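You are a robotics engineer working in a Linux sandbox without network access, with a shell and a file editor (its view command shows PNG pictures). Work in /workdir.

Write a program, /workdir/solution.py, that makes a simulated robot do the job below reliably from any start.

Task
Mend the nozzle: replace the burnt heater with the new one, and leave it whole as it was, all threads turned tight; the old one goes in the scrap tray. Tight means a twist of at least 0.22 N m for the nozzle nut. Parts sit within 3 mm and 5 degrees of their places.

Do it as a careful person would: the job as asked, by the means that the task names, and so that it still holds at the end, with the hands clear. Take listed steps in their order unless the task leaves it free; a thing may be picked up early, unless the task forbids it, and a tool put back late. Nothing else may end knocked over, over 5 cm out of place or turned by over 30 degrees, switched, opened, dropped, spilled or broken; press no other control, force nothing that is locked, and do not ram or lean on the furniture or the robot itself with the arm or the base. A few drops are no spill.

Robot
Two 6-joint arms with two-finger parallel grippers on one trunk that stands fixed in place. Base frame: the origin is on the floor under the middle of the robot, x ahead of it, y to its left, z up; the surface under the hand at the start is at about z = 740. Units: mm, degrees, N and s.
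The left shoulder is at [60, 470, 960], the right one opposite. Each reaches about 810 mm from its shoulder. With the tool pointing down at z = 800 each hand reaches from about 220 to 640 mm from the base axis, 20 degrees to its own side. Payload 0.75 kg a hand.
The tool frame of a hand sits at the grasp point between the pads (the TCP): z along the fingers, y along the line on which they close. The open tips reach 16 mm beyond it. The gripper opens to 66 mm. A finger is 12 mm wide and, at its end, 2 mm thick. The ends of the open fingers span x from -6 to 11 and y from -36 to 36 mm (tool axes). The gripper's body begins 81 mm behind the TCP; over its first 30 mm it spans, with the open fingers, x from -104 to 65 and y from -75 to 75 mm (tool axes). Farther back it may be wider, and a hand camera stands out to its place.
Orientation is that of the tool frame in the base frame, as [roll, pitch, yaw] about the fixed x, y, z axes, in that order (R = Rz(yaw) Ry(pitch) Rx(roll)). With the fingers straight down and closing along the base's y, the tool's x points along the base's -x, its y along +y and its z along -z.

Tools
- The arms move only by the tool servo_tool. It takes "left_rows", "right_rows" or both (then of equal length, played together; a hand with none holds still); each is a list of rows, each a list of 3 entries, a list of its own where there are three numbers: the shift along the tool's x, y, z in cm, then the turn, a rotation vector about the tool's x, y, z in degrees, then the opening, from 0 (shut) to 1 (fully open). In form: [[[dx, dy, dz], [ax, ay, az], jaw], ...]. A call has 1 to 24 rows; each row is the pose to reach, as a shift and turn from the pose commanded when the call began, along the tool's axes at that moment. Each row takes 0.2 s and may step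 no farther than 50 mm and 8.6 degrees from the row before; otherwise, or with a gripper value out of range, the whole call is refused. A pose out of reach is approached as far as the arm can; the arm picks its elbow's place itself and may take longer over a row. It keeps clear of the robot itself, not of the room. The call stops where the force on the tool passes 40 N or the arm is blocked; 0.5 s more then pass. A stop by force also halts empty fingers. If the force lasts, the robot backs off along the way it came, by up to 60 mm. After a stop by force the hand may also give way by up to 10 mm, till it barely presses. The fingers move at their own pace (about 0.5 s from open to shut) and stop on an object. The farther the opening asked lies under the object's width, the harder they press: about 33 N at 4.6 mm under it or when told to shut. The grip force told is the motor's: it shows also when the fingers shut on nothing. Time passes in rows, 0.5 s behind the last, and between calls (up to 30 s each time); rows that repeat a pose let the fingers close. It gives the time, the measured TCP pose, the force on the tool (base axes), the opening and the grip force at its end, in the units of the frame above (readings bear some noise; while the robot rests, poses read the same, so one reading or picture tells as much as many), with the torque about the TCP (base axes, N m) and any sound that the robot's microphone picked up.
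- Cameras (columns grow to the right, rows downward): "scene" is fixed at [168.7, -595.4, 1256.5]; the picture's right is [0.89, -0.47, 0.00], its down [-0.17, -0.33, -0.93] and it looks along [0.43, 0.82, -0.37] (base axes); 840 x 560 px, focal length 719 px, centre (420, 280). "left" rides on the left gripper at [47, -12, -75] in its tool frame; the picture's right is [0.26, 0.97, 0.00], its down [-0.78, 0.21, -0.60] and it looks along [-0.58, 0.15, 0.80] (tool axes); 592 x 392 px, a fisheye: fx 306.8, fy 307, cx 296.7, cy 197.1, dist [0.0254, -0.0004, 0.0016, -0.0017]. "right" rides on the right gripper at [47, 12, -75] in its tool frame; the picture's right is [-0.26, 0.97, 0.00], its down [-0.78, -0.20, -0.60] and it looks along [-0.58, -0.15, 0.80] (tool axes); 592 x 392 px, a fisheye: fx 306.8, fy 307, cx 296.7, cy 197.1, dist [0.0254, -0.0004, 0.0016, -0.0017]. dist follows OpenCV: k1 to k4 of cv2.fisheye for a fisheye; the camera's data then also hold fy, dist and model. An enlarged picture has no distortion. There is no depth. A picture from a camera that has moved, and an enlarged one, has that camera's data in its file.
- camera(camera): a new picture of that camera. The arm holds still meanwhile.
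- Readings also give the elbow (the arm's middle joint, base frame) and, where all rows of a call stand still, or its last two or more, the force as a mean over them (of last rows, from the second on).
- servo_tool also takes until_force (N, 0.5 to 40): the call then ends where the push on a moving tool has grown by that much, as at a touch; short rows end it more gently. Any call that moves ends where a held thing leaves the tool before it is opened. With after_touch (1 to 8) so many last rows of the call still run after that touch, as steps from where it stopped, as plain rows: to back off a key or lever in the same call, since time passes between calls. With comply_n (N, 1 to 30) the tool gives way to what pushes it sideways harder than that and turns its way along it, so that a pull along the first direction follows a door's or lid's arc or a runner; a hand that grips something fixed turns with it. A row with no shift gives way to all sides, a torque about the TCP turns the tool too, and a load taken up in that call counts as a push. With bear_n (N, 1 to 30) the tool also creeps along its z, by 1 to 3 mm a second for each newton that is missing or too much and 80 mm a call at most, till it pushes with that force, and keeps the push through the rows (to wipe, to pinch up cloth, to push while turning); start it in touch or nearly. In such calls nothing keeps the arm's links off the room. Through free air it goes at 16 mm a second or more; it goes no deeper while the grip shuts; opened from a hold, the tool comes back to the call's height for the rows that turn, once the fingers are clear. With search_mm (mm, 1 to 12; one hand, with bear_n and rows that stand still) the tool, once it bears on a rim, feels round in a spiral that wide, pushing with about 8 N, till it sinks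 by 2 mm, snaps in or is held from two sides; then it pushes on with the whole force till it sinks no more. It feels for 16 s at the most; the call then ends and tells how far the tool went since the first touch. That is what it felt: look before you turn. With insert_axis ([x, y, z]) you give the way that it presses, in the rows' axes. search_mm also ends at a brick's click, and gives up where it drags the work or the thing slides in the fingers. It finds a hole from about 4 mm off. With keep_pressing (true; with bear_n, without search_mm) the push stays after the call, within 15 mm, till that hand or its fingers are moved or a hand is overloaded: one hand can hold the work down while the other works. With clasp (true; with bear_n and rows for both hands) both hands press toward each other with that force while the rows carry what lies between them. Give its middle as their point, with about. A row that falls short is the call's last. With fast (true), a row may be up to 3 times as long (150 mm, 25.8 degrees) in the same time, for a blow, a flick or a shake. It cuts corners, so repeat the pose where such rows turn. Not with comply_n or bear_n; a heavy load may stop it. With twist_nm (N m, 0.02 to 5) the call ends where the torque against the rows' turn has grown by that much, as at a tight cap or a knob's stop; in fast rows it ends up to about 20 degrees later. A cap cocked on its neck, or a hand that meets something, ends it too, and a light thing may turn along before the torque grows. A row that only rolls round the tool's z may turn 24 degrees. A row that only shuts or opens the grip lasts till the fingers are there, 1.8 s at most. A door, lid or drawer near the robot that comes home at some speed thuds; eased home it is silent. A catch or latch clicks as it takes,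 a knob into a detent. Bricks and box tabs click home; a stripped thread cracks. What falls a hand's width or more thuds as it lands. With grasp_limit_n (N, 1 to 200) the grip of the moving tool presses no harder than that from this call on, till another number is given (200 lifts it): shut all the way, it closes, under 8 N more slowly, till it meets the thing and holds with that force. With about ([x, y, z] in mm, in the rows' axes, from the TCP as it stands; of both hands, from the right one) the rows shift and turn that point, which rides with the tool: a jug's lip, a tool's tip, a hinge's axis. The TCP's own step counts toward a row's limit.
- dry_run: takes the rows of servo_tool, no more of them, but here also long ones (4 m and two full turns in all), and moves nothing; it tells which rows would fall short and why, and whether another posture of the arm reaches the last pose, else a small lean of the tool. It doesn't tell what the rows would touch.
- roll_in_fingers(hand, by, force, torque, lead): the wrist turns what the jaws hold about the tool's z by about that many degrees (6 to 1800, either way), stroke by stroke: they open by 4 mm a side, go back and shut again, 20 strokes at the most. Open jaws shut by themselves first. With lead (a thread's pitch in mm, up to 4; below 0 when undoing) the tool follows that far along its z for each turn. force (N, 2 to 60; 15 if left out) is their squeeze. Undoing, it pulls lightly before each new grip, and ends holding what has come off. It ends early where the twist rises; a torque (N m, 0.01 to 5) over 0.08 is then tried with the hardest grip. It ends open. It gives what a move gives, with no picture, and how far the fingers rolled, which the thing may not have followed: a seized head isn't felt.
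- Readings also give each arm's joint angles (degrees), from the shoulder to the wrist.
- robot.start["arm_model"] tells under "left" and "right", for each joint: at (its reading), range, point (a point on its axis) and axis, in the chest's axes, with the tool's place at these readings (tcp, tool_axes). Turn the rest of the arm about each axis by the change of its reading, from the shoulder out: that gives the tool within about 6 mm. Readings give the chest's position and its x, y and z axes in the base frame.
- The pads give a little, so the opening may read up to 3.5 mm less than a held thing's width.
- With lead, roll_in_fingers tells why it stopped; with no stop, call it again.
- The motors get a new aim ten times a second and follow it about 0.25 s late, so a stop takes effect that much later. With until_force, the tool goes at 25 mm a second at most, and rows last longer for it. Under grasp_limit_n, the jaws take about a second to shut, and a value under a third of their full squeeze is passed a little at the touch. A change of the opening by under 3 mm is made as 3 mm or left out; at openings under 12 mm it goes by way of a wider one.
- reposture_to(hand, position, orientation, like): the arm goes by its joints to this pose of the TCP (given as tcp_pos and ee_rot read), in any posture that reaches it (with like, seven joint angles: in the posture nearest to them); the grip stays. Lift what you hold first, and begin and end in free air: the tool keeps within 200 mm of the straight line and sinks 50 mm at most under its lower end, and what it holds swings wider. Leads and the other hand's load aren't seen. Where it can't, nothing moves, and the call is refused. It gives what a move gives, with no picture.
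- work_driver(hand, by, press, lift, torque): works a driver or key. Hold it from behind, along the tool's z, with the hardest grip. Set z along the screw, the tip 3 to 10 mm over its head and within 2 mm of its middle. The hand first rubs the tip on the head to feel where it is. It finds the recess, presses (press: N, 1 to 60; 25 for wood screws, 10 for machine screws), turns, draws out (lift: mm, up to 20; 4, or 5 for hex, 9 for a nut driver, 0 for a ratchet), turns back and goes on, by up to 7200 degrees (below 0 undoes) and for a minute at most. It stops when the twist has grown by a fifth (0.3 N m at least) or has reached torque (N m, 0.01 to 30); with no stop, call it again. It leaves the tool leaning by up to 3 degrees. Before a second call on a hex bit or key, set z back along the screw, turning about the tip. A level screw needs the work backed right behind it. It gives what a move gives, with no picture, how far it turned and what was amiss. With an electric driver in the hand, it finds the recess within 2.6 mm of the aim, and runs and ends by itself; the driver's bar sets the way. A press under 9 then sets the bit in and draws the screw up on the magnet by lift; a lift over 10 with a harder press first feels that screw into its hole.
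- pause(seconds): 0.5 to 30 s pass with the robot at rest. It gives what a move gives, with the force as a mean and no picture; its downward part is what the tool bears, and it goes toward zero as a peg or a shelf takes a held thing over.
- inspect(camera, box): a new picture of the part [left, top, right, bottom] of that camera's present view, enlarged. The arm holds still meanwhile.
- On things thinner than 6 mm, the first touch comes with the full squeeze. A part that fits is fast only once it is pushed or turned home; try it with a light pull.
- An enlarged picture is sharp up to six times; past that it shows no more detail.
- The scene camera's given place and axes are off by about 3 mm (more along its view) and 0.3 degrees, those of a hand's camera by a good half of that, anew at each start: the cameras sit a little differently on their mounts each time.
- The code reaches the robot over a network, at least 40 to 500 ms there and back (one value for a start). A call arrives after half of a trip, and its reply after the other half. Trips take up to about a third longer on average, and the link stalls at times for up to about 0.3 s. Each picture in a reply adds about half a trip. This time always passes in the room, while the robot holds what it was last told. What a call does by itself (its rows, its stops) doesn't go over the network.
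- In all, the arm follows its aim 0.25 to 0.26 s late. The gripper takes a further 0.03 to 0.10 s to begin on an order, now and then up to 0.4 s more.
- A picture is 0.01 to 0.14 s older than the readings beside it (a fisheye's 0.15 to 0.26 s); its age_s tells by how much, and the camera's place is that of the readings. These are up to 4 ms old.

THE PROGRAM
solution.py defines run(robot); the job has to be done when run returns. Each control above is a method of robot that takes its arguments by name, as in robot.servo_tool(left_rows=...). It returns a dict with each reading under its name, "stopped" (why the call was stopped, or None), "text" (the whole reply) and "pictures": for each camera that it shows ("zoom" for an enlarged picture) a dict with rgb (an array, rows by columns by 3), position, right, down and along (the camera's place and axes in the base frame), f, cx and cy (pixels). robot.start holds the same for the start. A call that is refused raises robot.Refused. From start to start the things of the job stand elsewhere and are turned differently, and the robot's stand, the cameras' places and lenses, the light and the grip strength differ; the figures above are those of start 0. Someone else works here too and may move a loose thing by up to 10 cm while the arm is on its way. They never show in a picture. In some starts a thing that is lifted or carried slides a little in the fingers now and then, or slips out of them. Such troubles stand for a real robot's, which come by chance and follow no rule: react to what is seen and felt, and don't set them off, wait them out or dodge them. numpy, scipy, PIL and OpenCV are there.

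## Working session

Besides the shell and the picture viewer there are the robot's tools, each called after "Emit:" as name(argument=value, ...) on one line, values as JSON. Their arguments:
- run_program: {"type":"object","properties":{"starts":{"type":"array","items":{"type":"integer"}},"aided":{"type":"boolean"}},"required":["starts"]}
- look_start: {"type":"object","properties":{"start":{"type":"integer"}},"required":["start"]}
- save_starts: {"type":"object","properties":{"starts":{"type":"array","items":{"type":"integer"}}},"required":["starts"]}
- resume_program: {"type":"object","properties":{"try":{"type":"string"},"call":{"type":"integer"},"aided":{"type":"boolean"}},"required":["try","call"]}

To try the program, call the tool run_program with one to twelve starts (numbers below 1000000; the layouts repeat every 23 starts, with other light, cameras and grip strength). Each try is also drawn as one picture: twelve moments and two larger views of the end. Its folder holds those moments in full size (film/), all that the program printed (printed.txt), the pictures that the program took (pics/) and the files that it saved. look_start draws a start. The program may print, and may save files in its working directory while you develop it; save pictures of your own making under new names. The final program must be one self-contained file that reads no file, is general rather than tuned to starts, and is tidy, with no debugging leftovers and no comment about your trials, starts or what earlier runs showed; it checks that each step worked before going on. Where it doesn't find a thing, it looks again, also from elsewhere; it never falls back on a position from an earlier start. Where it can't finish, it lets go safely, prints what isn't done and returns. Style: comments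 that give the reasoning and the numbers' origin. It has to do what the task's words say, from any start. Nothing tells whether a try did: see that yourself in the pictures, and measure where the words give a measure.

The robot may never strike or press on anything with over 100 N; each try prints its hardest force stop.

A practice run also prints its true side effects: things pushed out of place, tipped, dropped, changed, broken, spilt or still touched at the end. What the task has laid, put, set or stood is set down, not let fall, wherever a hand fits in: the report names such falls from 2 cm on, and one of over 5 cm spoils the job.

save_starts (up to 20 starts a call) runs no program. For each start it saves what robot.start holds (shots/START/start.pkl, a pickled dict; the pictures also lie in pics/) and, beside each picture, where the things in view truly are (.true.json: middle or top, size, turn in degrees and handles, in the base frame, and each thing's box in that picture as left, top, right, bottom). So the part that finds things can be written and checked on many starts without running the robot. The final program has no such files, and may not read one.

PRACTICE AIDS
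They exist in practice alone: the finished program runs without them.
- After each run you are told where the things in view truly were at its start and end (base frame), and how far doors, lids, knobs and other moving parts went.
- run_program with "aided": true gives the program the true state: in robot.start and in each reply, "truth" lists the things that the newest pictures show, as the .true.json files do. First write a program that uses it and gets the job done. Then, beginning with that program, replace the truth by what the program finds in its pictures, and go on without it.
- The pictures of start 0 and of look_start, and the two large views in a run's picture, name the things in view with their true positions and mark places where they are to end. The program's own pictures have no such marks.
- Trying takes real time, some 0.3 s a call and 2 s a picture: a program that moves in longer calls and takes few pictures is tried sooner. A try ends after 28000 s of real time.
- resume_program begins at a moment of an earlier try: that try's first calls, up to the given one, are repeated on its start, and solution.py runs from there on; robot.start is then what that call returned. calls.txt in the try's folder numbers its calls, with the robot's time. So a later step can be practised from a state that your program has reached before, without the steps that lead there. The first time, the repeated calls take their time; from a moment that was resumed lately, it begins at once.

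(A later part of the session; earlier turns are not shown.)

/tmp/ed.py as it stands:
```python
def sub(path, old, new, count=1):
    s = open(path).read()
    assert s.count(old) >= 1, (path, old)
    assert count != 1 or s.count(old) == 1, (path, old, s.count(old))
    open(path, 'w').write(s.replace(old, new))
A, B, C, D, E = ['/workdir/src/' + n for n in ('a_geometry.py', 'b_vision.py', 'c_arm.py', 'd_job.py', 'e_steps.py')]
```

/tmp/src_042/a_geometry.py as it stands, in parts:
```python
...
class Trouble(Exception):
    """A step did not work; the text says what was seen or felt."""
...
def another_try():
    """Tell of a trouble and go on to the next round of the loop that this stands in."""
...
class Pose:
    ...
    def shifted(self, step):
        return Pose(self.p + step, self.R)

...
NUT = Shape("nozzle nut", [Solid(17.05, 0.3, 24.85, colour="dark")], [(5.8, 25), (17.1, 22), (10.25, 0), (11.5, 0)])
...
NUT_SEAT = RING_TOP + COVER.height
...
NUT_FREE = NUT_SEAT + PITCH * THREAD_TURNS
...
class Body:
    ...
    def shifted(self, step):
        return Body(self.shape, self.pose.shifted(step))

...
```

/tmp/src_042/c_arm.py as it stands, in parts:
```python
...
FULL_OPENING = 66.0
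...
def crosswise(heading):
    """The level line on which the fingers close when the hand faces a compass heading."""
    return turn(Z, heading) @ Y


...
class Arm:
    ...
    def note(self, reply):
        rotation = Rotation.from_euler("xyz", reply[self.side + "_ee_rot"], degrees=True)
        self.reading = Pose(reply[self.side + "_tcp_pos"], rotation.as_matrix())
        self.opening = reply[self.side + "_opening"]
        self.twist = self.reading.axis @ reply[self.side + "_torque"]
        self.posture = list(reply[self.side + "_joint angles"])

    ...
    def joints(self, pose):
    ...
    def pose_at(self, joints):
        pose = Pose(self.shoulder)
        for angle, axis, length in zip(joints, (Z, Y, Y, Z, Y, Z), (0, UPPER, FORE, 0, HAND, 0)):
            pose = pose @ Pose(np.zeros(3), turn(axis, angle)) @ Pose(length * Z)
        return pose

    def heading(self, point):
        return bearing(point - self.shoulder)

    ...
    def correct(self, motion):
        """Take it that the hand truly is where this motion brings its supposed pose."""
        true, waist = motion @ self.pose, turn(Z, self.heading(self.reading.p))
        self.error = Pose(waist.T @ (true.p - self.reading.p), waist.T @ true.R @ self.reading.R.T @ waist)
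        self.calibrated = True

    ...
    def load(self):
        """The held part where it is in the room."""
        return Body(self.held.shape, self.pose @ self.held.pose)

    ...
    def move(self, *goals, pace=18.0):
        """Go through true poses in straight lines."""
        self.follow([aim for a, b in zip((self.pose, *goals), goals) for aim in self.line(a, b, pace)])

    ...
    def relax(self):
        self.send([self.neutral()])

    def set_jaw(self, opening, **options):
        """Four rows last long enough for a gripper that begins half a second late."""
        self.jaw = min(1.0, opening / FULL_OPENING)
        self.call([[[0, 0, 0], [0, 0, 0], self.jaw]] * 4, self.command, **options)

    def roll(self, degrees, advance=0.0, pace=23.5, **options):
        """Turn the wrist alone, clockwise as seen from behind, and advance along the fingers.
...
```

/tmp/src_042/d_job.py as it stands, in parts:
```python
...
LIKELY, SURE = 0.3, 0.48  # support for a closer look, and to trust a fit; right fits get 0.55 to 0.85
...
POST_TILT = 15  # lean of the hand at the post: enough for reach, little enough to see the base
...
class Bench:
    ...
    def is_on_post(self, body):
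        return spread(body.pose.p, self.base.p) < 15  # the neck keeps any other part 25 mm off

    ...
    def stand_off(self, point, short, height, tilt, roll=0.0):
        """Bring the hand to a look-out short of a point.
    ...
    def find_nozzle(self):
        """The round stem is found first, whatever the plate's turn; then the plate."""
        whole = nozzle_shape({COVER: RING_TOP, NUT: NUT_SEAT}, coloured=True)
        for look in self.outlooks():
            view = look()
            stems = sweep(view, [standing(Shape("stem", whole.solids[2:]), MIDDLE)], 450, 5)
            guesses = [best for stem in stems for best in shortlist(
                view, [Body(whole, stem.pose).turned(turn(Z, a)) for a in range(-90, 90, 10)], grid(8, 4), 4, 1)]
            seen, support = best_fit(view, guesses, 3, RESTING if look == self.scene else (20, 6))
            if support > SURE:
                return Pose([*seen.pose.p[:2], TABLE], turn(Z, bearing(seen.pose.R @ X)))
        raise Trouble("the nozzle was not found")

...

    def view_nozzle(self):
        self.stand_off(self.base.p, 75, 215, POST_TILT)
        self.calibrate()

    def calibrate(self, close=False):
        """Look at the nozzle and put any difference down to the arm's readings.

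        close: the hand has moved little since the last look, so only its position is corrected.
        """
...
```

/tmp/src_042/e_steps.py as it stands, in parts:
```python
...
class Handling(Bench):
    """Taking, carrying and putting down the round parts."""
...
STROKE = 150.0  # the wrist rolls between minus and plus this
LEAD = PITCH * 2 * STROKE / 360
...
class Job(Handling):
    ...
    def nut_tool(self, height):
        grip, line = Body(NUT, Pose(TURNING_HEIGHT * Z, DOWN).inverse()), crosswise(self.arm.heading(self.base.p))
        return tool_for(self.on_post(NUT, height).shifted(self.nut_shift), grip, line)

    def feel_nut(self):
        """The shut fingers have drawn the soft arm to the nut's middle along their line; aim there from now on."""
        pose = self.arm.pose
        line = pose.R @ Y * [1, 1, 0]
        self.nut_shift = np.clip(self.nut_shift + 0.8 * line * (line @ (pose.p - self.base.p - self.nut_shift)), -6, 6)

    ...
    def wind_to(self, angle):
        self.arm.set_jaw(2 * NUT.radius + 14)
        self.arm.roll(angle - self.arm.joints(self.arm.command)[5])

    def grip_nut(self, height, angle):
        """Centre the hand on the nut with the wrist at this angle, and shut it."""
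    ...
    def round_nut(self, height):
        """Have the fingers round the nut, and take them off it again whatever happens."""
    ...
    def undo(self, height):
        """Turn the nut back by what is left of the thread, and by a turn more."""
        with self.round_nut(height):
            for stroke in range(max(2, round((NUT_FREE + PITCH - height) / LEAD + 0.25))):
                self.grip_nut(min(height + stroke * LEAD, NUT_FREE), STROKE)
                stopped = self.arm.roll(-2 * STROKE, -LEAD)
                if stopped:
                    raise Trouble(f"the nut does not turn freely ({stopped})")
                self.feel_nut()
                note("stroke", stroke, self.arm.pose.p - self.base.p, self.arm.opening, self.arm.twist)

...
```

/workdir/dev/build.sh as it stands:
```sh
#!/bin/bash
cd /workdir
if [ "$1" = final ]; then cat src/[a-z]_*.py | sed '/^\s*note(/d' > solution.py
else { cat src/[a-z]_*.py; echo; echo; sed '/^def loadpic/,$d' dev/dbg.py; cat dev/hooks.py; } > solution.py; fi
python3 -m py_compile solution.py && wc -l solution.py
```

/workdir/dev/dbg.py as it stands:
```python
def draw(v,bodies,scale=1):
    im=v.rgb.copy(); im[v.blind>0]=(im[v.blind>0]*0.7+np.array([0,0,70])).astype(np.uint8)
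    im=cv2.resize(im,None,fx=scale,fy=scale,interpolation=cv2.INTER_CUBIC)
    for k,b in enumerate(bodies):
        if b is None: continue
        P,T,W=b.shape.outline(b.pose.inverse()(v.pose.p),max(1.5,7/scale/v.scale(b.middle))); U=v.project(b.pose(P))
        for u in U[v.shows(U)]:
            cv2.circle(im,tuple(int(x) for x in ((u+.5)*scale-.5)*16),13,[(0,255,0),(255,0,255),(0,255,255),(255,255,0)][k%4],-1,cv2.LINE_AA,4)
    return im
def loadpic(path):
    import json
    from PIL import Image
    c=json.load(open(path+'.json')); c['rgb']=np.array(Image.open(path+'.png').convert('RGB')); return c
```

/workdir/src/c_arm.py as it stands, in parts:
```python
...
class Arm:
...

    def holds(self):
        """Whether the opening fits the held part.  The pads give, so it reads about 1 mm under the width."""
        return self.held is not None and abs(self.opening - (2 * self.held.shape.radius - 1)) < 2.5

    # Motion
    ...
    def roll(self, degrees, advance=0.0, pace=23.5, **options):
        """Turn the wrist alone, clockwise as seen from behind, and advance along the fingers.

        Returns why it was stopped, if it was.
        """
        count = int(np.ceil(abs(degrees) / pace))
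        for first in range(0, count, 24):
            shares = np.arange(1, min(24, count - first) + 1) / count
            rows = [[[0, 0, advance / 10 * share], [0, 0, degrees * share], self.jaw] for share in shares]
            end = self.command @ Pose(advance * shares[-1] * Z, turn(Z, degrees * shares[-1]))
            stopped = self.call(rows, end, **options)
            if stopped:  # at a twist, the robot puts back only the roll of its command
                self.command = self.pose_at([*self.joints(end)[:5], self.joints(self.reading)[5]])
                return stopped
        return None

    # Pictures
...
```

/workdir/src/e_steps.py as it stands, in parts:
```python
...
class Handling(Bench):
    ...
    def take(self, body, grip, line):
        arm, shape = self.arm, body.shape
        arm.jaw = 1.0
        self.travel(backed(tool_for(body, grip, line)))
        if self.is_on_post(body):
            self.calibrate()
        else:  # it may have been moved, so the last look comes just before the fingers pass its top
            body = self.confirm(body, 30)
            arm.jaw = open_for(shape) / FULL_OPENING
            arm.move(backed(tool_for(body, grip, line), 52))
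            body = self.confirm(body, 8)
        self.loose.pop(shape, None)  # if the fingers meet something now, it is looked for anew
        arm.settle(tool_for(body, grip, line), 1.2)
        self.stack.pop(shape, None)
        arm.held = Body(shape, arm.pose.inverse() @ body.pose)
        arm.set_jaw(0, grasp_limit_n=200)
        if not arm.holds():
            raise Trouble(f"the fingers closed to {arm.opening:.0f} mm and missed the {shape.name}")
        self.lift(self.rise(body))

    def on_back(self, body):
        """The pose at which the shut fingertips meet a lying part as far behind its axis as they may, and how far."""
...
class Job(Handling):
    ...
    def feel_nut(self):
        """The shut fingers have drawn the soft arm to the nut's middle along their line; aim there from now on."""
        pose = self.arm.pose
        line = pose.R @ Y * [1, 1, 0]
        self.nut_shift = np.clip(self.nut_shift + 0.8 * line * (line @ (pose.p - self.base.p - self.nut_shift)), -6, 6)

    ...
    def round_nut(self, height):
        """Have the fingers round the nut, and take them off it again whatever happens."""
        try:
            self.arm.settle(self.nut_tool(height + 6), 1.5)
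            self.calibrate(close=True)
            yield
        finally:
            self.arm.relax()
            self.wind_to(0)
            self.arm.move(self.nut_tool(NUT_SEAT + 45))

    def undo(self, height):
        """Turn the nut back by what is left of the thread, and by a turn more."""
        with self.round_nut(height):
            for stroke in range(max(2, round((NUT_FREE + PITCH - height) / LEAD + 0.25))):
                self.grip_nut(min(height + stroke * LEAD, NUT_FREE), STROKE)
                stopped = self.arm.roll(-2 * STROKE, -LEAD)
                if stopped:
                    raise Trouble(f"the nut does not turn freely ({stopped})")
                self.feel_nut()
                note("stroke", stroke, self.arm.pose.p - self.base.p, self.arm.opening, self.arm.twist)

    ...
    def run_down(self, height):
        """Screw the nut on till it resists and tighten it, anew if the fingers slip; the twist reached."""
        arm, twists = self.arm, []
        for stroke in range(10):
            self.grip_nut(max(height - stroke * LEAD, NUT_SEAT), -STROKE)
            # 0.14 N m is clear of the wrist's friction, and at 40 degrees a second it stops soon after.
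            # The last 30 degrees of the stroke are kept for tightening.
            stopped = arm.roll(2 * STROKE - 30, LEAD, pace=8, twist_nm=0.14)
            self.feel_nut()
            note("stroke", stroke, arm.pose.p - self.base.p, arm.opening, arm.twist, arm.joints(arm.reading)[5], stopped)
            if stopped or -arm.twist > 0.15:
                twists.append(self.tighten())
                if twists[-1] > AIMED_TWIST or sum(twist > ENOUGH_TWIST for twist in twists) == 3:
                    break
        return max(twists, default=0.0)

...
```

View /tmp/m.png

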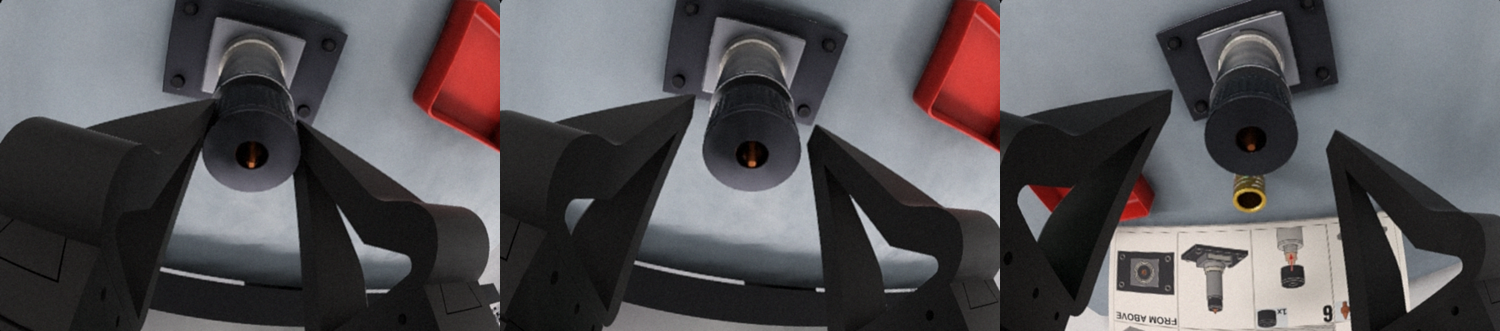

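```bash
cd /workdir && grep -h "NOTE stroke" runs/0[23]*/log.txt | grep -v "None$" | grep "stopped\|reach" | sed -E 's/.*(stopped in row [0-9]+ \([a-z]+ hand\): )//' | cut -c1-60 | sort | uniq -c; grep -h "TEXT" runs/03*/log.txt | grep -i "short" | cut -c1-200 | head -5
cat > /tmp/e2.py <<'EOF'
exec(open('/tmp/ed.py').read())
sub(C, '''        Returns why it was stopped, if it was.
        """
        count = int''', '''        Returns whether it was ended by the twist that the options name.
        """
        count = int''')
sub(C, '''            if stopped:  # at a twist, the robot puts back only the roll of its command
                self.command = self.pose_at([*self.joints(end)[:5], self.joints(self.reading)[5]])
                return stopped
        return None
''', '''            if stopped and "torque" not in stopped:
                raise Trouble(f"the {self.side} wrist did not turn freely ({stopped})")
            if stopped:  # at a twist, the robot puts back only the roll of its command
                self.command = self.pose_at([*self.joints(end)[:5], self.joints(self.reading)[5]])
                return True
        return False
''')
sub(E, '''                stopped = self.arm.roll(-2 * STROKE, -LEAD)
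                if stopped:
                    raise Trouble(f"the nut does not turn freely ({stopped})")
''', '''                self.arm.roll(-2 * STROKE, -LEAD)
''')
sub(E, '''        arm.set_jaw(0, grasp_limit_n=200)
        note("grip", arm.pose.p - self.base.p, arm.opening, self.nut_shift)
        if abs(arm.opening - (2 * NUT.radius - 1)) > 2.5:
            raise Trouble(f"the fingers closed to {arm.opening:.0f} mm, not on the nut")
        self.feel_nut()
''', '''        arm.set_jaw(0, grasp_limit_n=200)
        note("grip", arm.pose.p - self.base.p, arm.opening, self.nut_shift)
        self.feel_nut()
''')
sub(E, '''        pose = self.arm.pose
        line = pose.R @ Y * [1, 1, 0]
''', '''        if not self.arm.spans(NUT):
            raise Trouble(f"the fingers are {self.arm.opening:.0f} mm apart, not on the nut")
        pose = self.arm.pose
        line = pose.R @ Y * [1, 1, 0]
''')
sub(C, '''    def holds(self):
        """Whether the opening fits the held part.  The pads give, so it reads about 1 mm under the width."""
        return self.held is not None and abs(self.opening - (2 * self.held.shape.radius - 1)) < 2.5
''', '''    def spans(self, shape):
        """Whether the opening fits a part.  The pads give, so it reads about 1 mm under the width."""
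        return abs(self.opening - (2 * shape.radius - 1)) < 2.5

    def holds(self):
        return self.held is not None and self.spans(self.held.shape)
''')
sub(E, '''            self.arm.relax()
            self.wind_to(0)
            self.arm.move(self.nut_tool(NUT_SEAT + 45))
''', '''            self.arm.relax()
            self.arm.set_jaw(FULL_OPENING)
            self.arm.move(self.arm.pose.shifted(45 * Z))
            self.wind_to(0)
''')
sub(E, '''            stopped = arm.roll(2 * STROKE - 30, LEAD, pace=8, twist_nm=0.14)''', '''            resists = arm.roll(2 * STROKE - 30, LEAD, pace=8, twist_nm=0.14)''')
sub(E, '''arm.joints(arm.reading)[5], stopped)
            if stopped or -arm.twist > 0.15:''', '''arm.joints(arm.reading)[5], resists)
            if resists or -arm.twist > 0.15:''')
sub(D, '''    def view_nozzle(self):
        self.stand_off(self.base.p, 75, 215, POST_TILT)
        self.calibrate()
''', '''    def view_nozzle(self):
        """Calibrate from a look-out; from the sides if the nozzle doesn't show well from straight before it."""
        for aside, height in ((0, 215), (110, 250), (-110, 250)):
            with another_try():
                self.stand_off(self.base.p + aside * crosswise(self.arm.heading(self.base.p)), 75, height, POST_TILT)
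                return self.calibrate()
        raise Trouble("the nozzle does not show well from any side")
''')
sub(D, '''            if support > SURE:
                return arm.correct(''', '''            if support > SURE - 0.06 * (slack > 20):  # from afar the bare post is faint against the table
                return arm.correct(''')
EOF
python3 /tmp/e2.py; grep -h "NOTE stroke" runs/0[234]*/log.txt | awk '{for(i=1;i<=NF;i++) if($i ~ /\]$/ && i>3){print $(i+1); break}}' | sort -n | uniq -c | head -30
```

```text
     73 the torque grew by the amount asked; the commanded pose is n
[298s #19] TEXT ["left hand would fall short: row 3, 4, 5, 6, 7 (row 3: the arm would meet the robot's body; short by 5.0 mm and 0.0 degrees; no clear posture reaches the last pose from here)"]
[298s #20] TEXT ["left hand would fall short: row 3, 4, 5, 6, 7 (row 3: the arm would meet the robot's body; short by 28.0 mm and 0.0 degrees; no clear posture reaches the last pose from here)"]
[298s #21] TEXT ["left hand would fall short: row 5, 6, 7 (row 5: the arm would meet the robot's body; short by 20.0 mm and 0.0 degrees; no clear posture reaches the last pose from here)"]
[298s #22] TEXT ["left hand would fall short: row 4, 5, 6, 7 (row 4: the arm would meet the robot's body; short by 8.0 mm and 0.0 degrees; no clear posture reaches the last pose from here)"]
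[298s #23] TEXT ["left hand would fall short: row 5, 6, 7 (row 5: the arm would meet the robot's body; short by 12.0 mm and 0.0 degrees; no clear posture reaches the last pose from here)"]
      1 0.00
      1 30.80
      1 32.00
    208 32.20
    289 32.30
    181 32.40
     65 32.50
     25 32.60
      4 32.70
     16 32.80
     19 32.90
     31 33.00
     43 33.10
     57 33.20
     51 33.30
```

```bash
cd /workdir && grep "NOTE stroke" runs/0[234]*/log.txt | grep "\] 0.00 \|\] 30.80" | cut -c1-200; f=$(grep -l "NOTE stroke.*\] 0.00 " runs/0[234]*/log.txt | head -1); grep -n -B22 -A14 "NOTE stroke.*\] 0.00 " $f | cut -c1-210
```

```text
runs/029_start230/log.txt:[89s #32] NOTE stroke 0 [ -3.09  -5.71 140.01] 30.80 0.03
runs/030_start246/log.txt:[278s #114] NOTE stroke 0 [  5.44  26.77 144.52] 0.00 0.13
83-[216s #93] fit f017 sight<calibrate nozzle 0.73 [488.8  199.02 738.98] axis [0.03 0.14] share 0.83
84-[216s #93]   corrected by [ 0.32 -0.37  1.04] [0.13 0.05 0.18] error [-0.33 -0.35  2.94] [0.19 0.46 4.8 ]
85-[224s #94]   follow settle<take 15 at [488.23 200.68 883.74] miss [ 1.48 -0.9   1.58] way [ 1  1  1 -1 -1  1] lag [ 0.15 -0.25 -0.24 -0.45 -0.1   0.63]
86-[226s #95]   follow settle<take 5 at [488.53 198.58 886.84] miss [ 0.59  0.42 -0.47] way [-1  1  1 -1 -1  1] lag [-0.04 -0.09 -0.12 -0.02 -0.1  -0.04]
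87-[230s #97]   follow lift<take 5 at [485.53 201.48 892.04] miss [ 4.14  0.36 18.5 ] way [ 0 -1 -1  1  1  0] lag [-0.09 -4.27 -1.31  0.08  0.41 -0.06]
88-[235s #100]   follow let_go<lift 7 at [469.83 211.38 963.04] miss [0.87 0.06 0.17] way [ 0 -1 -1  1  1 -1] lag [ 0.04 -2.5  -0.73  0.04 -0.11 -0.05]
89-[238s #102]   follow stand_off<view_nozzle 5 at [425.03 241.28 951.64] miss [ 1.59 -1.5   3.36] way [ 1  1  1 -1 -1  1] lag [-0.06 -0.4  -0.2  -0.05 -0.22 -0.07]
90-[238s #103] fit f018 sight<calibrate nozzle 0.73 [489.26 199.17 740.81] axis [ 0.06 -0.08] share 1.00
91-[238s #103]   corrected by [-0.53  0.21 -0.93] [-0.04 -0.09 -0.18] error [-0.86 -0.15  2.01] [0.15 0.37 4.62]
92-[238s #104] fit f019 find_on_post<find_upright nozzle nut 0.68 [488.96 198.91 864.42] axis [-0.26  0.31] share 1.00
93-[238s #104] NOTE on post nozzle nut 124.42
94-[248s #105]   follow nut_height<take 12 at [488.99 199.64 928.81] miss [ 1.29 -0.32 -1.81] way [-1  1  1  1 -1 -1] lag [-0.12  0.13 -0.45  0.05 -0.05 -0.05]
95-[248s #106] fit f020 sight<calibrate nozzle 0.78 [485.05 195.17 738.31] axis [0.65 1.42] share 1.00
96-[248s #106]   corrected by [1.91 0.31 1.76] [1.55 0.21 0.54] error [1.04 0.16 3.77] [1.71 0.52 5.17]
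97-[248s #107] fit f021 find_on_post<nut_height nozzle nut 0.73 [488.79 199.25 864.99] axis [ 0.03 -0.08] share 1.00
98-[248s #107] NOTE on post nozzle nut 124.99
99-[261s #108]   follow settle<round_nut 7 at [490.77 198.98 894.47] miss [-0.57 -0.71 -0.48] way [ 1  1  1 -1 -1  1] lag [ 0.18 -0.53  0.45 -0.4  -0.57  0.27]
100-[261s #109] fit f022 sight<calibrate nozzle 0.79 [489.88 199.12 739.84] axis [-0.2   0.05] share 1.00
101-[261s #109]   corrected by [-0.24 -0.29  0.15] [-0.07  0.19 -0.13] error [ 0.8  -0.12  3.92] [1.65 0.71 5.04]
102-[274s #112]   follow settle<grip_nut 4 at [489.81 197.87 887.22] miss [-0.35  0.74  0.77] way [-1  1  1  1 -1  1] lag [-0.   -0.26 -0.28  0.09  0.32  0.26]
103-[276s #113] NOTE grip [  1.02  -0.87 146.82] 32.80 [ 0.91 -0.45  0.  ]
104-[278s #114] STOPPED stopped in row 6 (left hand): the force on the tool passed its limit at 40 N (the readings are from after the stop); the commanded pose is now the measured one ['left_ft_force: [1.2, 5.8
105:[278s #114] NOTE stroke 0 [  5.44  26.77 144.52] 0.00 0.13
106-[283s #117]   follow settle<grip_nut 3 at [507.25 235.12 892.52] miss [  7.79 -38.38  -4.1 ] way [-1 -1  1  1  1 -1] lag [-3.49 -1.92 -0.37 -2.45 -1.33  0.79]
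107-[287s #118]   follow settle<grip_nut 15 at [508.15 230.11 899.32] miss [  4.48 -34.62 -11.32] way [-1  1  1 -1 -1  1] lag [-2.96  1.18 -0.41 -2.84 -1.06  1.12]
108-[290s #119]   follow settle<grip_nut 10 at [510.75 229.31 893.62] miss [  4.4  -46.77 -13.17] way [-1  1 -1 -1 -1  0] lag [-4.11  1.24 -1.03 -3.4  -0.99  1.13]
109-[294s #120]   follow settle<grip_nut 14 at [489.61 197.87 885.02] miss [  5.74 -17.66  -6.82] way [-1  1  1 -1 -1 -1] lag [-1.5   0.7  -0.48 -1.65 -1.45  0.22]
110-[296s #121]   follow settle<grip_nut 6 at [487.71 199.27 881.72] miss [  8.68 -17.24  -2.66] way [-1  1  1 -1 -1  1] lag [-1.53  0.69 -1.3  -1.45 -1.1   0.25]
111-[299s #122]   follow settle<grip_nut 7 at [488.01 198.87 884.22] miss [  9.08 -16.66  -3.77] way [-1  1  1 -1 -1  1] lag [-1.38  0.83 -1.34 -1.68 -1.23  0.29]
112-[301s #123]   follow settle<grip_nut 6 at [490.71 198.27 888.12] miss [  7.2  -17.31  -6.98] way [-1  1  1 -1 -1  1] lag [-1.46  0.74 -0.54 -1.65 -1.81  0.19]
113-[302s #124] NOTE grip [  1.72  -0.97 147.62] 32.30 [ 4.55 -0.78  0.  ]
114-[306s #125] NOTE stroke 1 [  0.82  -1.37 147.42] 32.30 0.05
115-[312s #129]   follow round_nut<__exit__ 4 at [492.83 211.68 931.12] miss [  6.62 -13.34  -4.12] way [-1 -1 -1 -1  1  1] lag [-1.04 -2.03 -0.91 -1.57 -1.54  0.34]
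116-[312s #129] NOTE TROUBLE the nozzle nut does not come up
117-[317s #131]   follow stand_off<chart 15 at [ 317.22  243.58 1040.32] miss [-0.25  0.08 -0.32] way [-1 -1  1 -1  1  0] lag [-0.06 -2.03  0.01 -0.06  0.37  0.07]
118-[317s #132] chart 3 cells 1558
119-[317s #132] NOTE bring nozzle nut left tilt 15.00 from [489.   199.13 877.5 ] [0. 0. 1.] to [362.15 204.19 752.5 ] [0. 0. 1.]
```

```bash
cd /workdir && for f in $(grep -l "does not come up" runs/0[234]*/log.txt); do echo == $f; grep -n "NOTE stroke\|NOTE grip\|come up\|STOPPED\|INJECT\|on post nozzle nut\|NOTE bring nozzle" $f | awk -v n=$(grep -n "come up" $f | tail -1 | cut -d: -f1) -F: '$1<=n+12' | tail -n +14 | cut -c1-150 | head -24; done; grep -l "does not come up" runs/*/printed.txt
```

```text
== runs/025_start167/log.txt
77:[180s #92] NOTE on post nozzle nut 124.94
80:[189s #94] NOTE bring nozzle nut left tilt 15.00 from [493.19  97.17 877.44] [0. 0. 1.] to [379.48 195.01 752.5 ] [0. 0. 1.]
85:[201s #98] NOTE INJECT slide nozzle nut 10.11
93:[212s #108] NOTE on post nozzle nut 125.83
98:[220s #111] NOTE on post nozzle nut 125.43
105:[243s #119] NOTE grip [ -3.23   0.01 148.98] 32.30 [-2.66  0.04  0.  ]
106:[246s #120] NOTE stroke 0 [ -3.13   0.81 149.18] 32.30 -0.02
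111:[260s #127] NOTE grip [ -3.23  -0.59 146.88] 32.30 [-2.82 -0.12  0.  ]
112:[263s #128] NOTE stroke 1 [ -2.93  -0.49 146.98] 32.30 0.01
114:[268s #132] NOTE TROUBLE the nozzle nut does not come up
117:[273s #134] NOTE bring nozzle nut left tilt 15.00 from [493.19  97.17 877.5 ] [0. 0. 1.] to [379.48 195.01 752.5 ] [0. 0. 1.]
== runs/030_start246/log.txt
56:[157s #68] NOTE on post nozzle nut 125.10
59:[167s #70] NOTE bring nozzle nut left tilt 15.00 from [489.   199.13 877.6 ] [0. 0. 1.] to [362.15 204.19 752.5 ] [0. 0. 1.]
71:[192s #80] NOTE INJECT drop nozzle nut [ -0.32   8.84 161.21]
78:[202s #89] NOTE on post nozzle nut 124.32
81:[212s #91] NOTE bring nozzle nut left tilt 15.00 from [489.   199.13 876.82] [0. 0. 1.] to [362.15 204.19 752.5 ] [0. 0. 1.]
93:[238s #104] NOTE on post nozzle nut 124.42
98:[248s #107] NOTE on post nozzle nut 124.99
103:[276s #113] NOTE grip [  1.02  -0.87 146.82] 32.80 [ 0.91 -0.45  0.  ]
104:[278s #114] STOPPED stopped in row 6 (left hand): the force on the tool passed its limit at 40 N (the readings are from after the stop); the comma
105:[278s #114] NOTE stroke 0 [  5.44  26.77 144.52] 0.00 0.13
113:[302s #124] NOTE grip [  1.72  -0.97 147.62] 32.30 [ 4.55 -0.78  0.  ]
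114:[306s #125] NOTE stroke 1 [  0.82  -1.37 147.42] 32.30 0.05
116:[312s #129] NOTE TROUBLE the nozzle nut does not come up
119:[317s #132] NOTE bring nozzle nut left tilt 15.00 from [489.   199.13 877.5 ] [0. 0. 1.] to [362.15 204.19 752.5 ] [0. 0. 1.]
130:[341s #144] NOTE on post nozzle nut 124.41
135:[351s #147] NOTE on post nozzle nut 123.99
144:[381s #157] NOTE grip [  2.01  -0.77 147.29] 33.00 [ 2.28 -2.28  0.  ]
145:[384s #158] NOTE stroke 0 [  1.1   -2.28 147.79] 32.80 -0.00
148:[394s #163] NOTE grip [  1.31  -1.18 146.19] 33.00 [ 1.14 -1.75  0.  ]
149:[397s #164] NOTE stroke 1 [  0.71  -1.18 146.29] 33.00 -0.00
151:[403s #168] NOTE TROUBLE the nozzle nut does not come up
154:[407s #170] NOTE bring nozzle nut left tilt 15.00 from [489.   199.13 877.5 ] [0. 0. 1.] to [362.15 204.19 752.5 ] [0. 0. 1.]
runs/025_start167/printed.txt
runs/030_start246/printed.txt
runs/042_start294/printed.txt
```

```bash
cd /workdir && cat > solution.py <<'EOF'
def run(robot):
    def show(tag, r):
        nut = [t for t in r.get("truth", []) if "nut" in str(t.get("name", ""))] if isinstance(r.get("truth"), list) else ""
        print(tag, r["left_tcp_pos"], r["left_joint angles"][-1], "tq", r["left_torque"][2], "f", r["left_ft_force"], r["left_opening"], (r["stopped"] or "")[:70])
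    def roll(deg, jaw, step=5, **kw):
        n = int(abs(deg) / step + 0.5)
        r = robot.servo_tool(left_rows=[[[0, 0, 0], [0, 0, deg * (k + 1) / n], jaw] for k in range(n)], **kw)
        show(f"roll {deg}", r); return r
    def truth():
        t = robot.camera(camera="left")["truth"]
        print("   ", [str(x)[:150] for x in (t if isinstance(t, list) else t.items()) if "nut" in str(x)[:60]])
    truth()
    for _ in range(4):
        roll(-10, 0); 
    truth()
    for _ in range(3):
        roll(15, 0)
    truth()
    for _ in range(4):
        r = roll(-30, 0, twist_nm=0.3)
    truth()
EOF
```

```text
(no output)
```

Emit:
resume_program(try="042_start294", call=114, aided=true)

```text
start 294: the program ran to its end; ended at 271 s after 15 calls; force stops 0; side effects: hn nut is still touched; picture: runs/048_start294/film.png
truly, at the start (base frame, mm): insulating ring middle [490.0, 200.0, 787.0], turned -90.0 degrees; new heater middle [602.0, 165.0, 771.0], turned 176.0 degrees; cover tube middle [490.0, 200.0, 825.0], turned -90.0 degrees; copper tip middle [490.0, 200.0, 877.0], turned -90.0 degrees; nozzle nut middle [490.0, 200.0, 872.0], turned -90.0 degrees; scrap top [560.0, -40.0, 744.0], turned -90.0 degrees; scrap tray middle [560.0, -40.0, 757.0], turned -90.0 degrees
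truly, at the end (base frame, mm): insulating ring middle [490.0, 200.0, 787.0], turned -90.0 degrees; new heater middle [602.0, 165.0, 771.0], turned 176.0 degrees; cover tube middle [490.0, 200.0, 825.0], turned -90.0 degrees; copper tip middle [490.0, 200.0, 877.0], turned -90.0 degrees; nozzle nut middle [490.0, 200.0, 878.0], turned -22.0 degrees; scrap top [560.0, -40.0, 744.0], turned -90.0 degrees; scrap tray middle [560.0, -40.0, 757.0], turned -90.0 degrees; leaflet middle [793.0, 117.0, 873.0], turned -102.0 degrees; tip holder middle [570.0, 570.0, 751.0], turned -90.0 degrees; geared core middle [360.0, 580.0, 780.0], turned -81.0 degrees
    ["{'name': 'nozzle nut', 'centre': [490.0, 200.0, 878.0], 'size': [34.0, 34.0, 25.0], 'yaw': -106.0, 'tilt': 0, 'foot_top_z': [865.0, 890.0]}"]
roll -10 [491.5, 200.3, 887.6] -141.4 tq -0.21 f [1.0, -0.4, 11.3] 32.2 
roll -10 [493.0, 200.8, 887.2] -132.4 tq -0.43 f [5.7, -2.1, 5.2] 32.8 
roll -10 [495.1, 203.1, 887.2] -121.4 tq -0.21 f [4.0, 0.1, 2.6] 31.6 
roll -10 [496.6, 205.3, 887.4] -111.9 tq -0.35 f [4.4, 3.2, 1.3] 31.2 
    ["{'name': 'nozzle nut', 'centre': [490.0, 200.0, 878.0], 'size': [34.0, 34.0, 25.0], 'yaw': -98.0, 'tilt': 0, 'foot_top_z': [865.0, 890.0]}"]
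roll 15 [497.2, 204.0, 887.6] -124.3 tq 0.11 f [10.9, -4.5, 1.0] 31.2 
roll 15 [497.9, 201.9, 887.4] -139.2 tq 0.1 f [13.8, -4.4, 1.1] 31.2 
roll 15 [497.9, 199.9, 887.5] -154.6 tq 0.16 f [14.8, -7.7, -0.8] 31.2 
    ["{'name': 'nozzle nut', 'centre': [490.0, 200.0, 877.0], 'size': [34.0, 34.0, 25.0], 'yaw': -140.0, 'tilt': 0, 'foot_top_z': [865.0, 890.0]}"]
roll -30 [497.9, 203.5, 887.2] -125.6 tq -0.07 f [3.5, 1.7, 5.8] 31.2 
roll -30 [495.6, 206.5, 887.3] -96.1 tq -0.07 f [-2.6, 6.4, 6.4] 31.2 
roll -30 [492.0, 207.8, 886.9] -66.0 tq -0.15 f [-4.8, 6.0, 16.2] 31.2 
roll -30 [488.4, 207.0, 886.8] -36.4 tq -0.17 f [-14.4, 9.9, 15.5] 31.2 
    ["{'name': 'nozzle nut', 'centre': [490.0, 200.0, 878.0], 'size': [34.0, 34.0, 25.0], 'yaw': -22.0, 'tilt': 0, 'foot_top_z': [865.0, 890.0]}"]
```

```bash
cd /workdir && cp /tmp/final_042.py solution.py
```

```text
(no output)
```

```bash
cd /workdir && cat > solution.py <<'EOF'
def run(robot):
    def show(tag, r):
        print(tag, r["left_tcp_pos"], r["left_joint angles"][-1], "tq", r["left_torque"][2], "f", r["left_ft_force"], r["left_opening"], (r["stopped"] or "")[:70])
    def roll(deg, jaw, step=5, **kw):
        n = int(abs(deg) / step + 0.5)
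        r = robot.servo_tool(left_rows=[[[0, 0, 0], [0, 0, deg * (k + 1) / n], jaw] for k in range(n)], **kw)
        show(f"roll {deg}", r); return r
    def jaw(j):
        show("jaw", robot.servo_tool(left_rows=[[[0, 0, 0], [0, 0, 0], j]] * 4))
    def truth():
        t = robot.camera(camera="left")["truth"]
        print("   ", [(x["centre"], x["yaw"]) for x in t if "nut" in x["name"]])
    jaw(0.73); roll(-60, 0.73, 20); jaw(0); truth()
    for _ in range(2):
        roll(30, 0, 10)
    truth()
    for _ in range(10):
        r = roll(-30, 0, 10, twist_nm=0.3)
        if r["stopped"]: break
    truth()
    show("lift", robot.servo_tool(left_rows=[[[0, 0, -0.5 * (k + 1)], [0, 0, 0], 0] for k in range(6)]))
    truth()
EOF
```

```text
(no output)
```

Emit:
resume_program(try="042_start294", call=114, aided=true)

```text
start 294: the program ran to its end; ended at 277 s after 20 calls; force stops 0; side effects: hn nut is still touched; picture: runs/049_start294/film.png
truly, at the start (base frame, mm): insulating ring middle [490.0, 200.0, 787.0], turned -90.0 degrees; new heater middle [602.0, 165.0, 771.0], turned 176.0 degrees; cover tube middle [490.0, 200.0, 825.0], turned -90.0 degrees; copper tip middle [490.0, 200.0, 877.0], turned -90.0 degrees; nozzle nut middle [490.0, 200.0, 872.0], turned -90.0 degrees; scrap top [560.0, -40.0, 744.0], turned -90.0 degrees; scrap tray middle [560.0, -40.0, 757.0], turned -90.0 degrees
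truly, at the end (base frame, mm): insulating ring middle [490.0, 200.0, 787.0], turned -90.0 degrees; new heater middle [602.0, 165.0, 771.0], turned 176.0 degrees; cover tube middle [490.0, 200.0, 825.0], turned -90.0 degrees; copper tip middle [489.0, 201.0, 878.0], turned -90.0 degrees; nozzle nut middle [488.0, 202.0, 891.0], turned 134.0 degrees; scrap top [560.0, -40.0, 744.0], turned -90.0 degrees; scrap tray middle [560.0, -40.0, 757.0], turned -90.0 degrees; leaflet middle [793.0, 117.0, 873.0], turned -102.0 degrees; tip holder middle [570.0, 570.0, 751.0], turned -90.0 degrees; geared core middle [360.0, 580.0, 780.0], turned -81.0 degrees
jaw [491.5, 200.5, 887.2] -150.1 tq -0.02 f [-0.7, 0.6, 0.9] 48.2 
roll -60 [491.1, 201.1, 886.1] -90.9 tq -0.03 f [1.2, -0.5, 1.8] 48.2 
jaw [491.0, 201.2, 885.7] -90.5 tq -0.01 f [0.9, -0.6, 6.5] 32.2 
    [([490.0, 200.0, 878.0], -106.0)]
roll 30 [491.2, 200.8, 885.7] -119.3 tq 0.09 f [2.6, -1.9, 2.1] 32.2 
roll 30 [491.4, 200.3, 885.6] -149.5 tq 0.06 f [3.7, -3.1, -1.4] 32.2 
    [([490.0, 200.0, 877.0], -166.0)]
roll -30 [491.5, 200.8, 885.6] -120.9 tq -0.03 f [0.7, -0.7, 5.1] 32.2 
roll -30 [491.1, 201.2, 885.7] -91.0 tq -0.02 f [-2.6, 2.3, 5.4] 32.2 
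roll -30 [490.8, 201.1, 885.7] -60.8 tq -0.05 f [-2.5, 1.6, 3.9] 32.2 
roll -30 [490.0, 200.9, 885.6] -30.5 tq -0.01 f [-2.5, 1.3, 4.1] 32.2 
roll -30 [489.7, 200.7, 885.6] -0.8 tq -0.05 f [-4.6, 3.1, 3.0] 32.2 
roll -30 [489.6, 200.4, 885.6] 29.3 tq -0.05 f [0.5, -1.8, 6.3] 32.2 
roll -30 [489.9, 199.6, 885.8] 59.1 tq -0.03 f [0.1, -1.2, 7.2] 32.2 
roll -30 [489.6, 199.6, 886.0] 89.2 tq -0.03 f [-3.1, 0.5, -1.7] 32.2 
roll -30 [490.3, 199.2, 885.9] 119.2 tq 0.01 f [-3.0, -0.4, 2.8] 32.2 
roll -30 [490.6, 199.5, 886.0] 149.2 tq -0.01 f [-2.9, 2.0, -0.4] 32.2 
    [([490.0, 200.0, 878.0], 134.0)]
lift [488.9, 200.9, 899.1] 149.8 tq -0.03 f [1.2, -0.5, -4.2] 32.2 
    [([488.0, 202.0, 891.0], 134.0)]
```

```bash
cd /workdir && cp /tmp/final_042.py solution.py
```

```text
(no output)
```

```bash
cd /workdir && cat > /tmp/e3.py <<'EOF'
exec(open('/tmp/ed.py').read())
sub(E, '''        with self.round_nut(height):
            for stroke in range(max(2,''', '''        with self.round_nut(height):
            if height > NUT_FREE - 2:  # it has only just caught, and may be cocked; a short turn on sets it straight
                self.grip_nut(height, STROKE - 60)
                self.arm.roll(60, pace=10, twist_nm=0.2)
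            for stroke in range(max(2,''')
EOF
python3 /tmp/e3.py && sed -n '/^class Job/,/def check_tip/p' src/e_steps.py | grep -v "note("; dev/build.sh final && python3 dev/lint.py
```

```text
class Job(Handling):
    nut_shift = np.zeros(3)  # where the fingers feel the nut, against where the camera shows it

    def survey(self):
        for self.arm in sorted(self.arms, key=lambda arm: abs(arm.pose.p[1])):
            self.rest()
        self.base = self.find_nozzle()
        for shape in (TRAY, NEW_HEATER):
            self.loose.update({shape: seen for seen in self.search(self.scene, shape)[:1] if is_upright(seen)})
        self.use(self.nearest_arm(self.base.p))
        # The arm knows its place better than the scene camera does, so the map is moved to suit it.
        shift = (self.arm.reading.p - self.arm.pose.p) * [1, 1, 0]
        self.base, self.scene_error = self.base.shifted(shift), Pose(shift)
        self.loose = {shape: body.shifted(shift) for shape, body in self.loose.items()}
        self.arm.correct(Pose(shift))
        for shape in (TRAY, NEW_HEATER):  # nothing is taken apart unless these are at hand
            self.last_place[shape] = self.locate(shape).middle

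    def nut_tool(self, height):
        grip, line = Body(NUT, Pose(TURNING_HEIGHT * Z, DOWN).inverse()), crosswise(self.arm.heading(self.base.p))
        return tool_for(self.on_post(NUT, height).shifted(self.nut_shift), grip, line)

    def feel_nut(self):
        """The shut fingers have drawn the soft arm to the nut's middle along their line; aim there from now on."""
        if not self.arm.spans(NUT):
            raise Trouble(f"the fingers are {self.arm.opening:.0f} mm apart, not on the nut")
        pose = self.arm.pose
        line = pose.R @ Y * [1, 1, 0]
        self.nut_shift = np.clip(self.nut_shift + 0.8 * line * (line @ (pose.p - self.base.p - self.nut_shift)), -6, 6)

    def nut_is_on(self):
        self.locate(NUT)
        return NUT in self.stack

    def nut_height(self):
        """Look at the nut from just above it; the hand is then ready to come down on it."""
        self.use(self.nearest_arm(self.base.p))
        self.arm.jaw = 1.0
        self.travel(self.nut_tool(NUT_SEAT + 45))
        for _ in range(2):  # the nut is part of the yardstick, so a surprise asks for a second look
            supposed = self.stack[NUT]
            self.calibrate()
            if not self.find_on_post(NUT, NUT_SEAT - 4, NUT_FREE + 10):
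                raise Trouble("the nut does not show on the nozzle")
            if abs(self.stack[NUT] - supposed) < 1:
                break
        return self.stack[NUT]

    def wind_to(self, angle):
        self.arm.set_jaw(2 * NUT.radius + 14)
        self.arm.roll(angle - self.arm.joints(self.arm.command)[5])

    def grip_nut(self, height, angle):
        """Centre the hand on the nut with the wrist at this angle, and shut it."""
        arm, tool, self.stack[NUT] = self.arm, self.nut_tool(height), height
        self.wind_to(angle)
        arm.settle(tool @ Pose(np.zeros(3), turn(Z, angle - arm.aim(tool)[5])), 1.0)
        arm.set_jaw(0, grasp_limit_n=200)
        self.feel_nut()

    @contextlib.contextmanager
    def round_nut(self, height):
        """Have the fingers round the nut, and take them off it again whatever happens."""
        try:
            self.arm.settle(self.nut_tool(height + 6), 1.5)
            self.calibrate(close=True)
            yield
        finally:
            self.arm.relax()
            self.arm.set_jaw(FULL_OPENING)
            self.arm.move(self.arm.pose.shifted(45 * Z))
            self.wind_to(0)

    def undo(self, height):
        """Turn the nut back by what is left of the thread, and by a turn more."""
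        with self.round_nut(height):
            if height > NUT_FREE - 2:  # it has only just caught, and may be cocked; a short turn on sets it straight
                self.grip_nut(height, STROKE - 60)
                self.arm.roll(60, pace=10, twist_nm=0.2)
            for stroke in range(max(2, round((NUT_FREE + PITCH - height) / LEAD + 0.25))):
                self.grip_nut(min(height + stroke * LEAD, NUT_FREE), STROKE)
                self.arm.roll(-2 * STROKE, -LEAD)
                self.feel_nut()

    def unscrew(self):
        """Undo the nut till it is seen to have come up by the thread's length."""
        for _ in range(6):
            with another_try():
                if not self.nut_is_on():
                    return
                height = self.nut_height()
                if height > NUT_FREE - 1.5:
                    return
                self.undo(height)
        raise Trouble("the nut did not come undone")

    def take(self, body, grip, line):
        """A nut that falls back on the thread can catch in it again; then it is undone for the next try."""
        try:
            super().take(body, grip, line)
        except Stuck:
            if body.shape is NUT and self.nut_is_on():
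                self.undo(self.nut_height())
            raise

    def tighten(self):
        """Turn on in small steps; the greatest twist that the nut has borne.

        The twist grows by about 0.02 N m a degree and scatters by 0.03, so two readings are averaged.
        """
        arm, most = self.arm, 0.0
        for _ in range(20):
            before = arm.twist
            arm.roll(1.5)
            most = max(most, -(before + arm.twist) / 2)
            if most > AIMED_TWIST:
                break
        return most

    def run_down(self, height):
        """Screw the nut on till it resists and tighten it, anew if the fingers slip; the twist reached."""
        arm, twists = self.arm, []
        for stroke in range(10):
            self.grip_nut(max(height - stroke * LEAD, NUT_SEAT), -STROKE)
            # 0.14 N m is clear of the wrist's friction, and at 40 degrees a second it stops soon after.
            # The last 30 degrees of the stroke are kept for tightening.
            resists = arm.roll(2 * STROKE - 30, LEAD, pace=8, twist_nm=0.14)
            self.feel_nut()
            if resists or -arm.twist > 0.15:
                twists.append(self.tighten())
                if twists[-1] > AIMED_TWIST or sum(twist > ENOUGH_TWIST for twist in twists) == 3:
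                    break
        return max(twists, default=0.0)

    def screw(self):
        """Tighten the nut, and see that it is down on the cover and not just jammed."""
        twist = 0.0
        for _ in range(6):
            with another_try():
                self.fit(NUT)
                height = self.nut_height()
                if height < NUT_SEAT + 1.5 and twist > ENOUGH_TWIST:
                    return
                with self.round_nut(height):
                    twist = self.run_down(height)
        raise Trouble("the nut did not get tight")

    def check_tip(self):
1951 solution.py
unused def run
```

```bash
cd /workdir && cat > dev/e22.py <<'EOF'


# the nut is let fall back on its thread twice
_C = dict(rng=None, left=2)
_lift = Handling.lift
def lift(self, rise):
    if _C['rng'] is None: _C['rng'] = np.random.default_rng(int(np.asarray(self.robot.start['pictures']['scene']['rgb']).astype(np.int64).sum()))
    arm, rng = self.arm, _C['rng']
    _lift(self, rise)
    if _C['left'] and arm.held.shape is NUT and self.is_on_post(arm.load()):
        _C['left'] -= 1
        arm.move(arm.pose.shifted(rng.uniform(-22, -2) * Z + (self.base.p - arm.load().pose.p) * [1, 1, 0]), pace=8)
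        note('INJECT drop', arm.load().pose.p - self.base.p)
        arm.set_jaw(2 * NUT.radius + 12); arm.set_jaw(0)
        raise Trouble('injected')
Handling.lift = lift
_steps = Job.steps
Job.steps = lambda self: _steps(self)[:5 if self.robot.start['pictures']['scene']['rgb'] is None else 3]
EOF
dev/build.sh && cat dev/e22.py >> solution.py
```

```text
2034 solution.py
```

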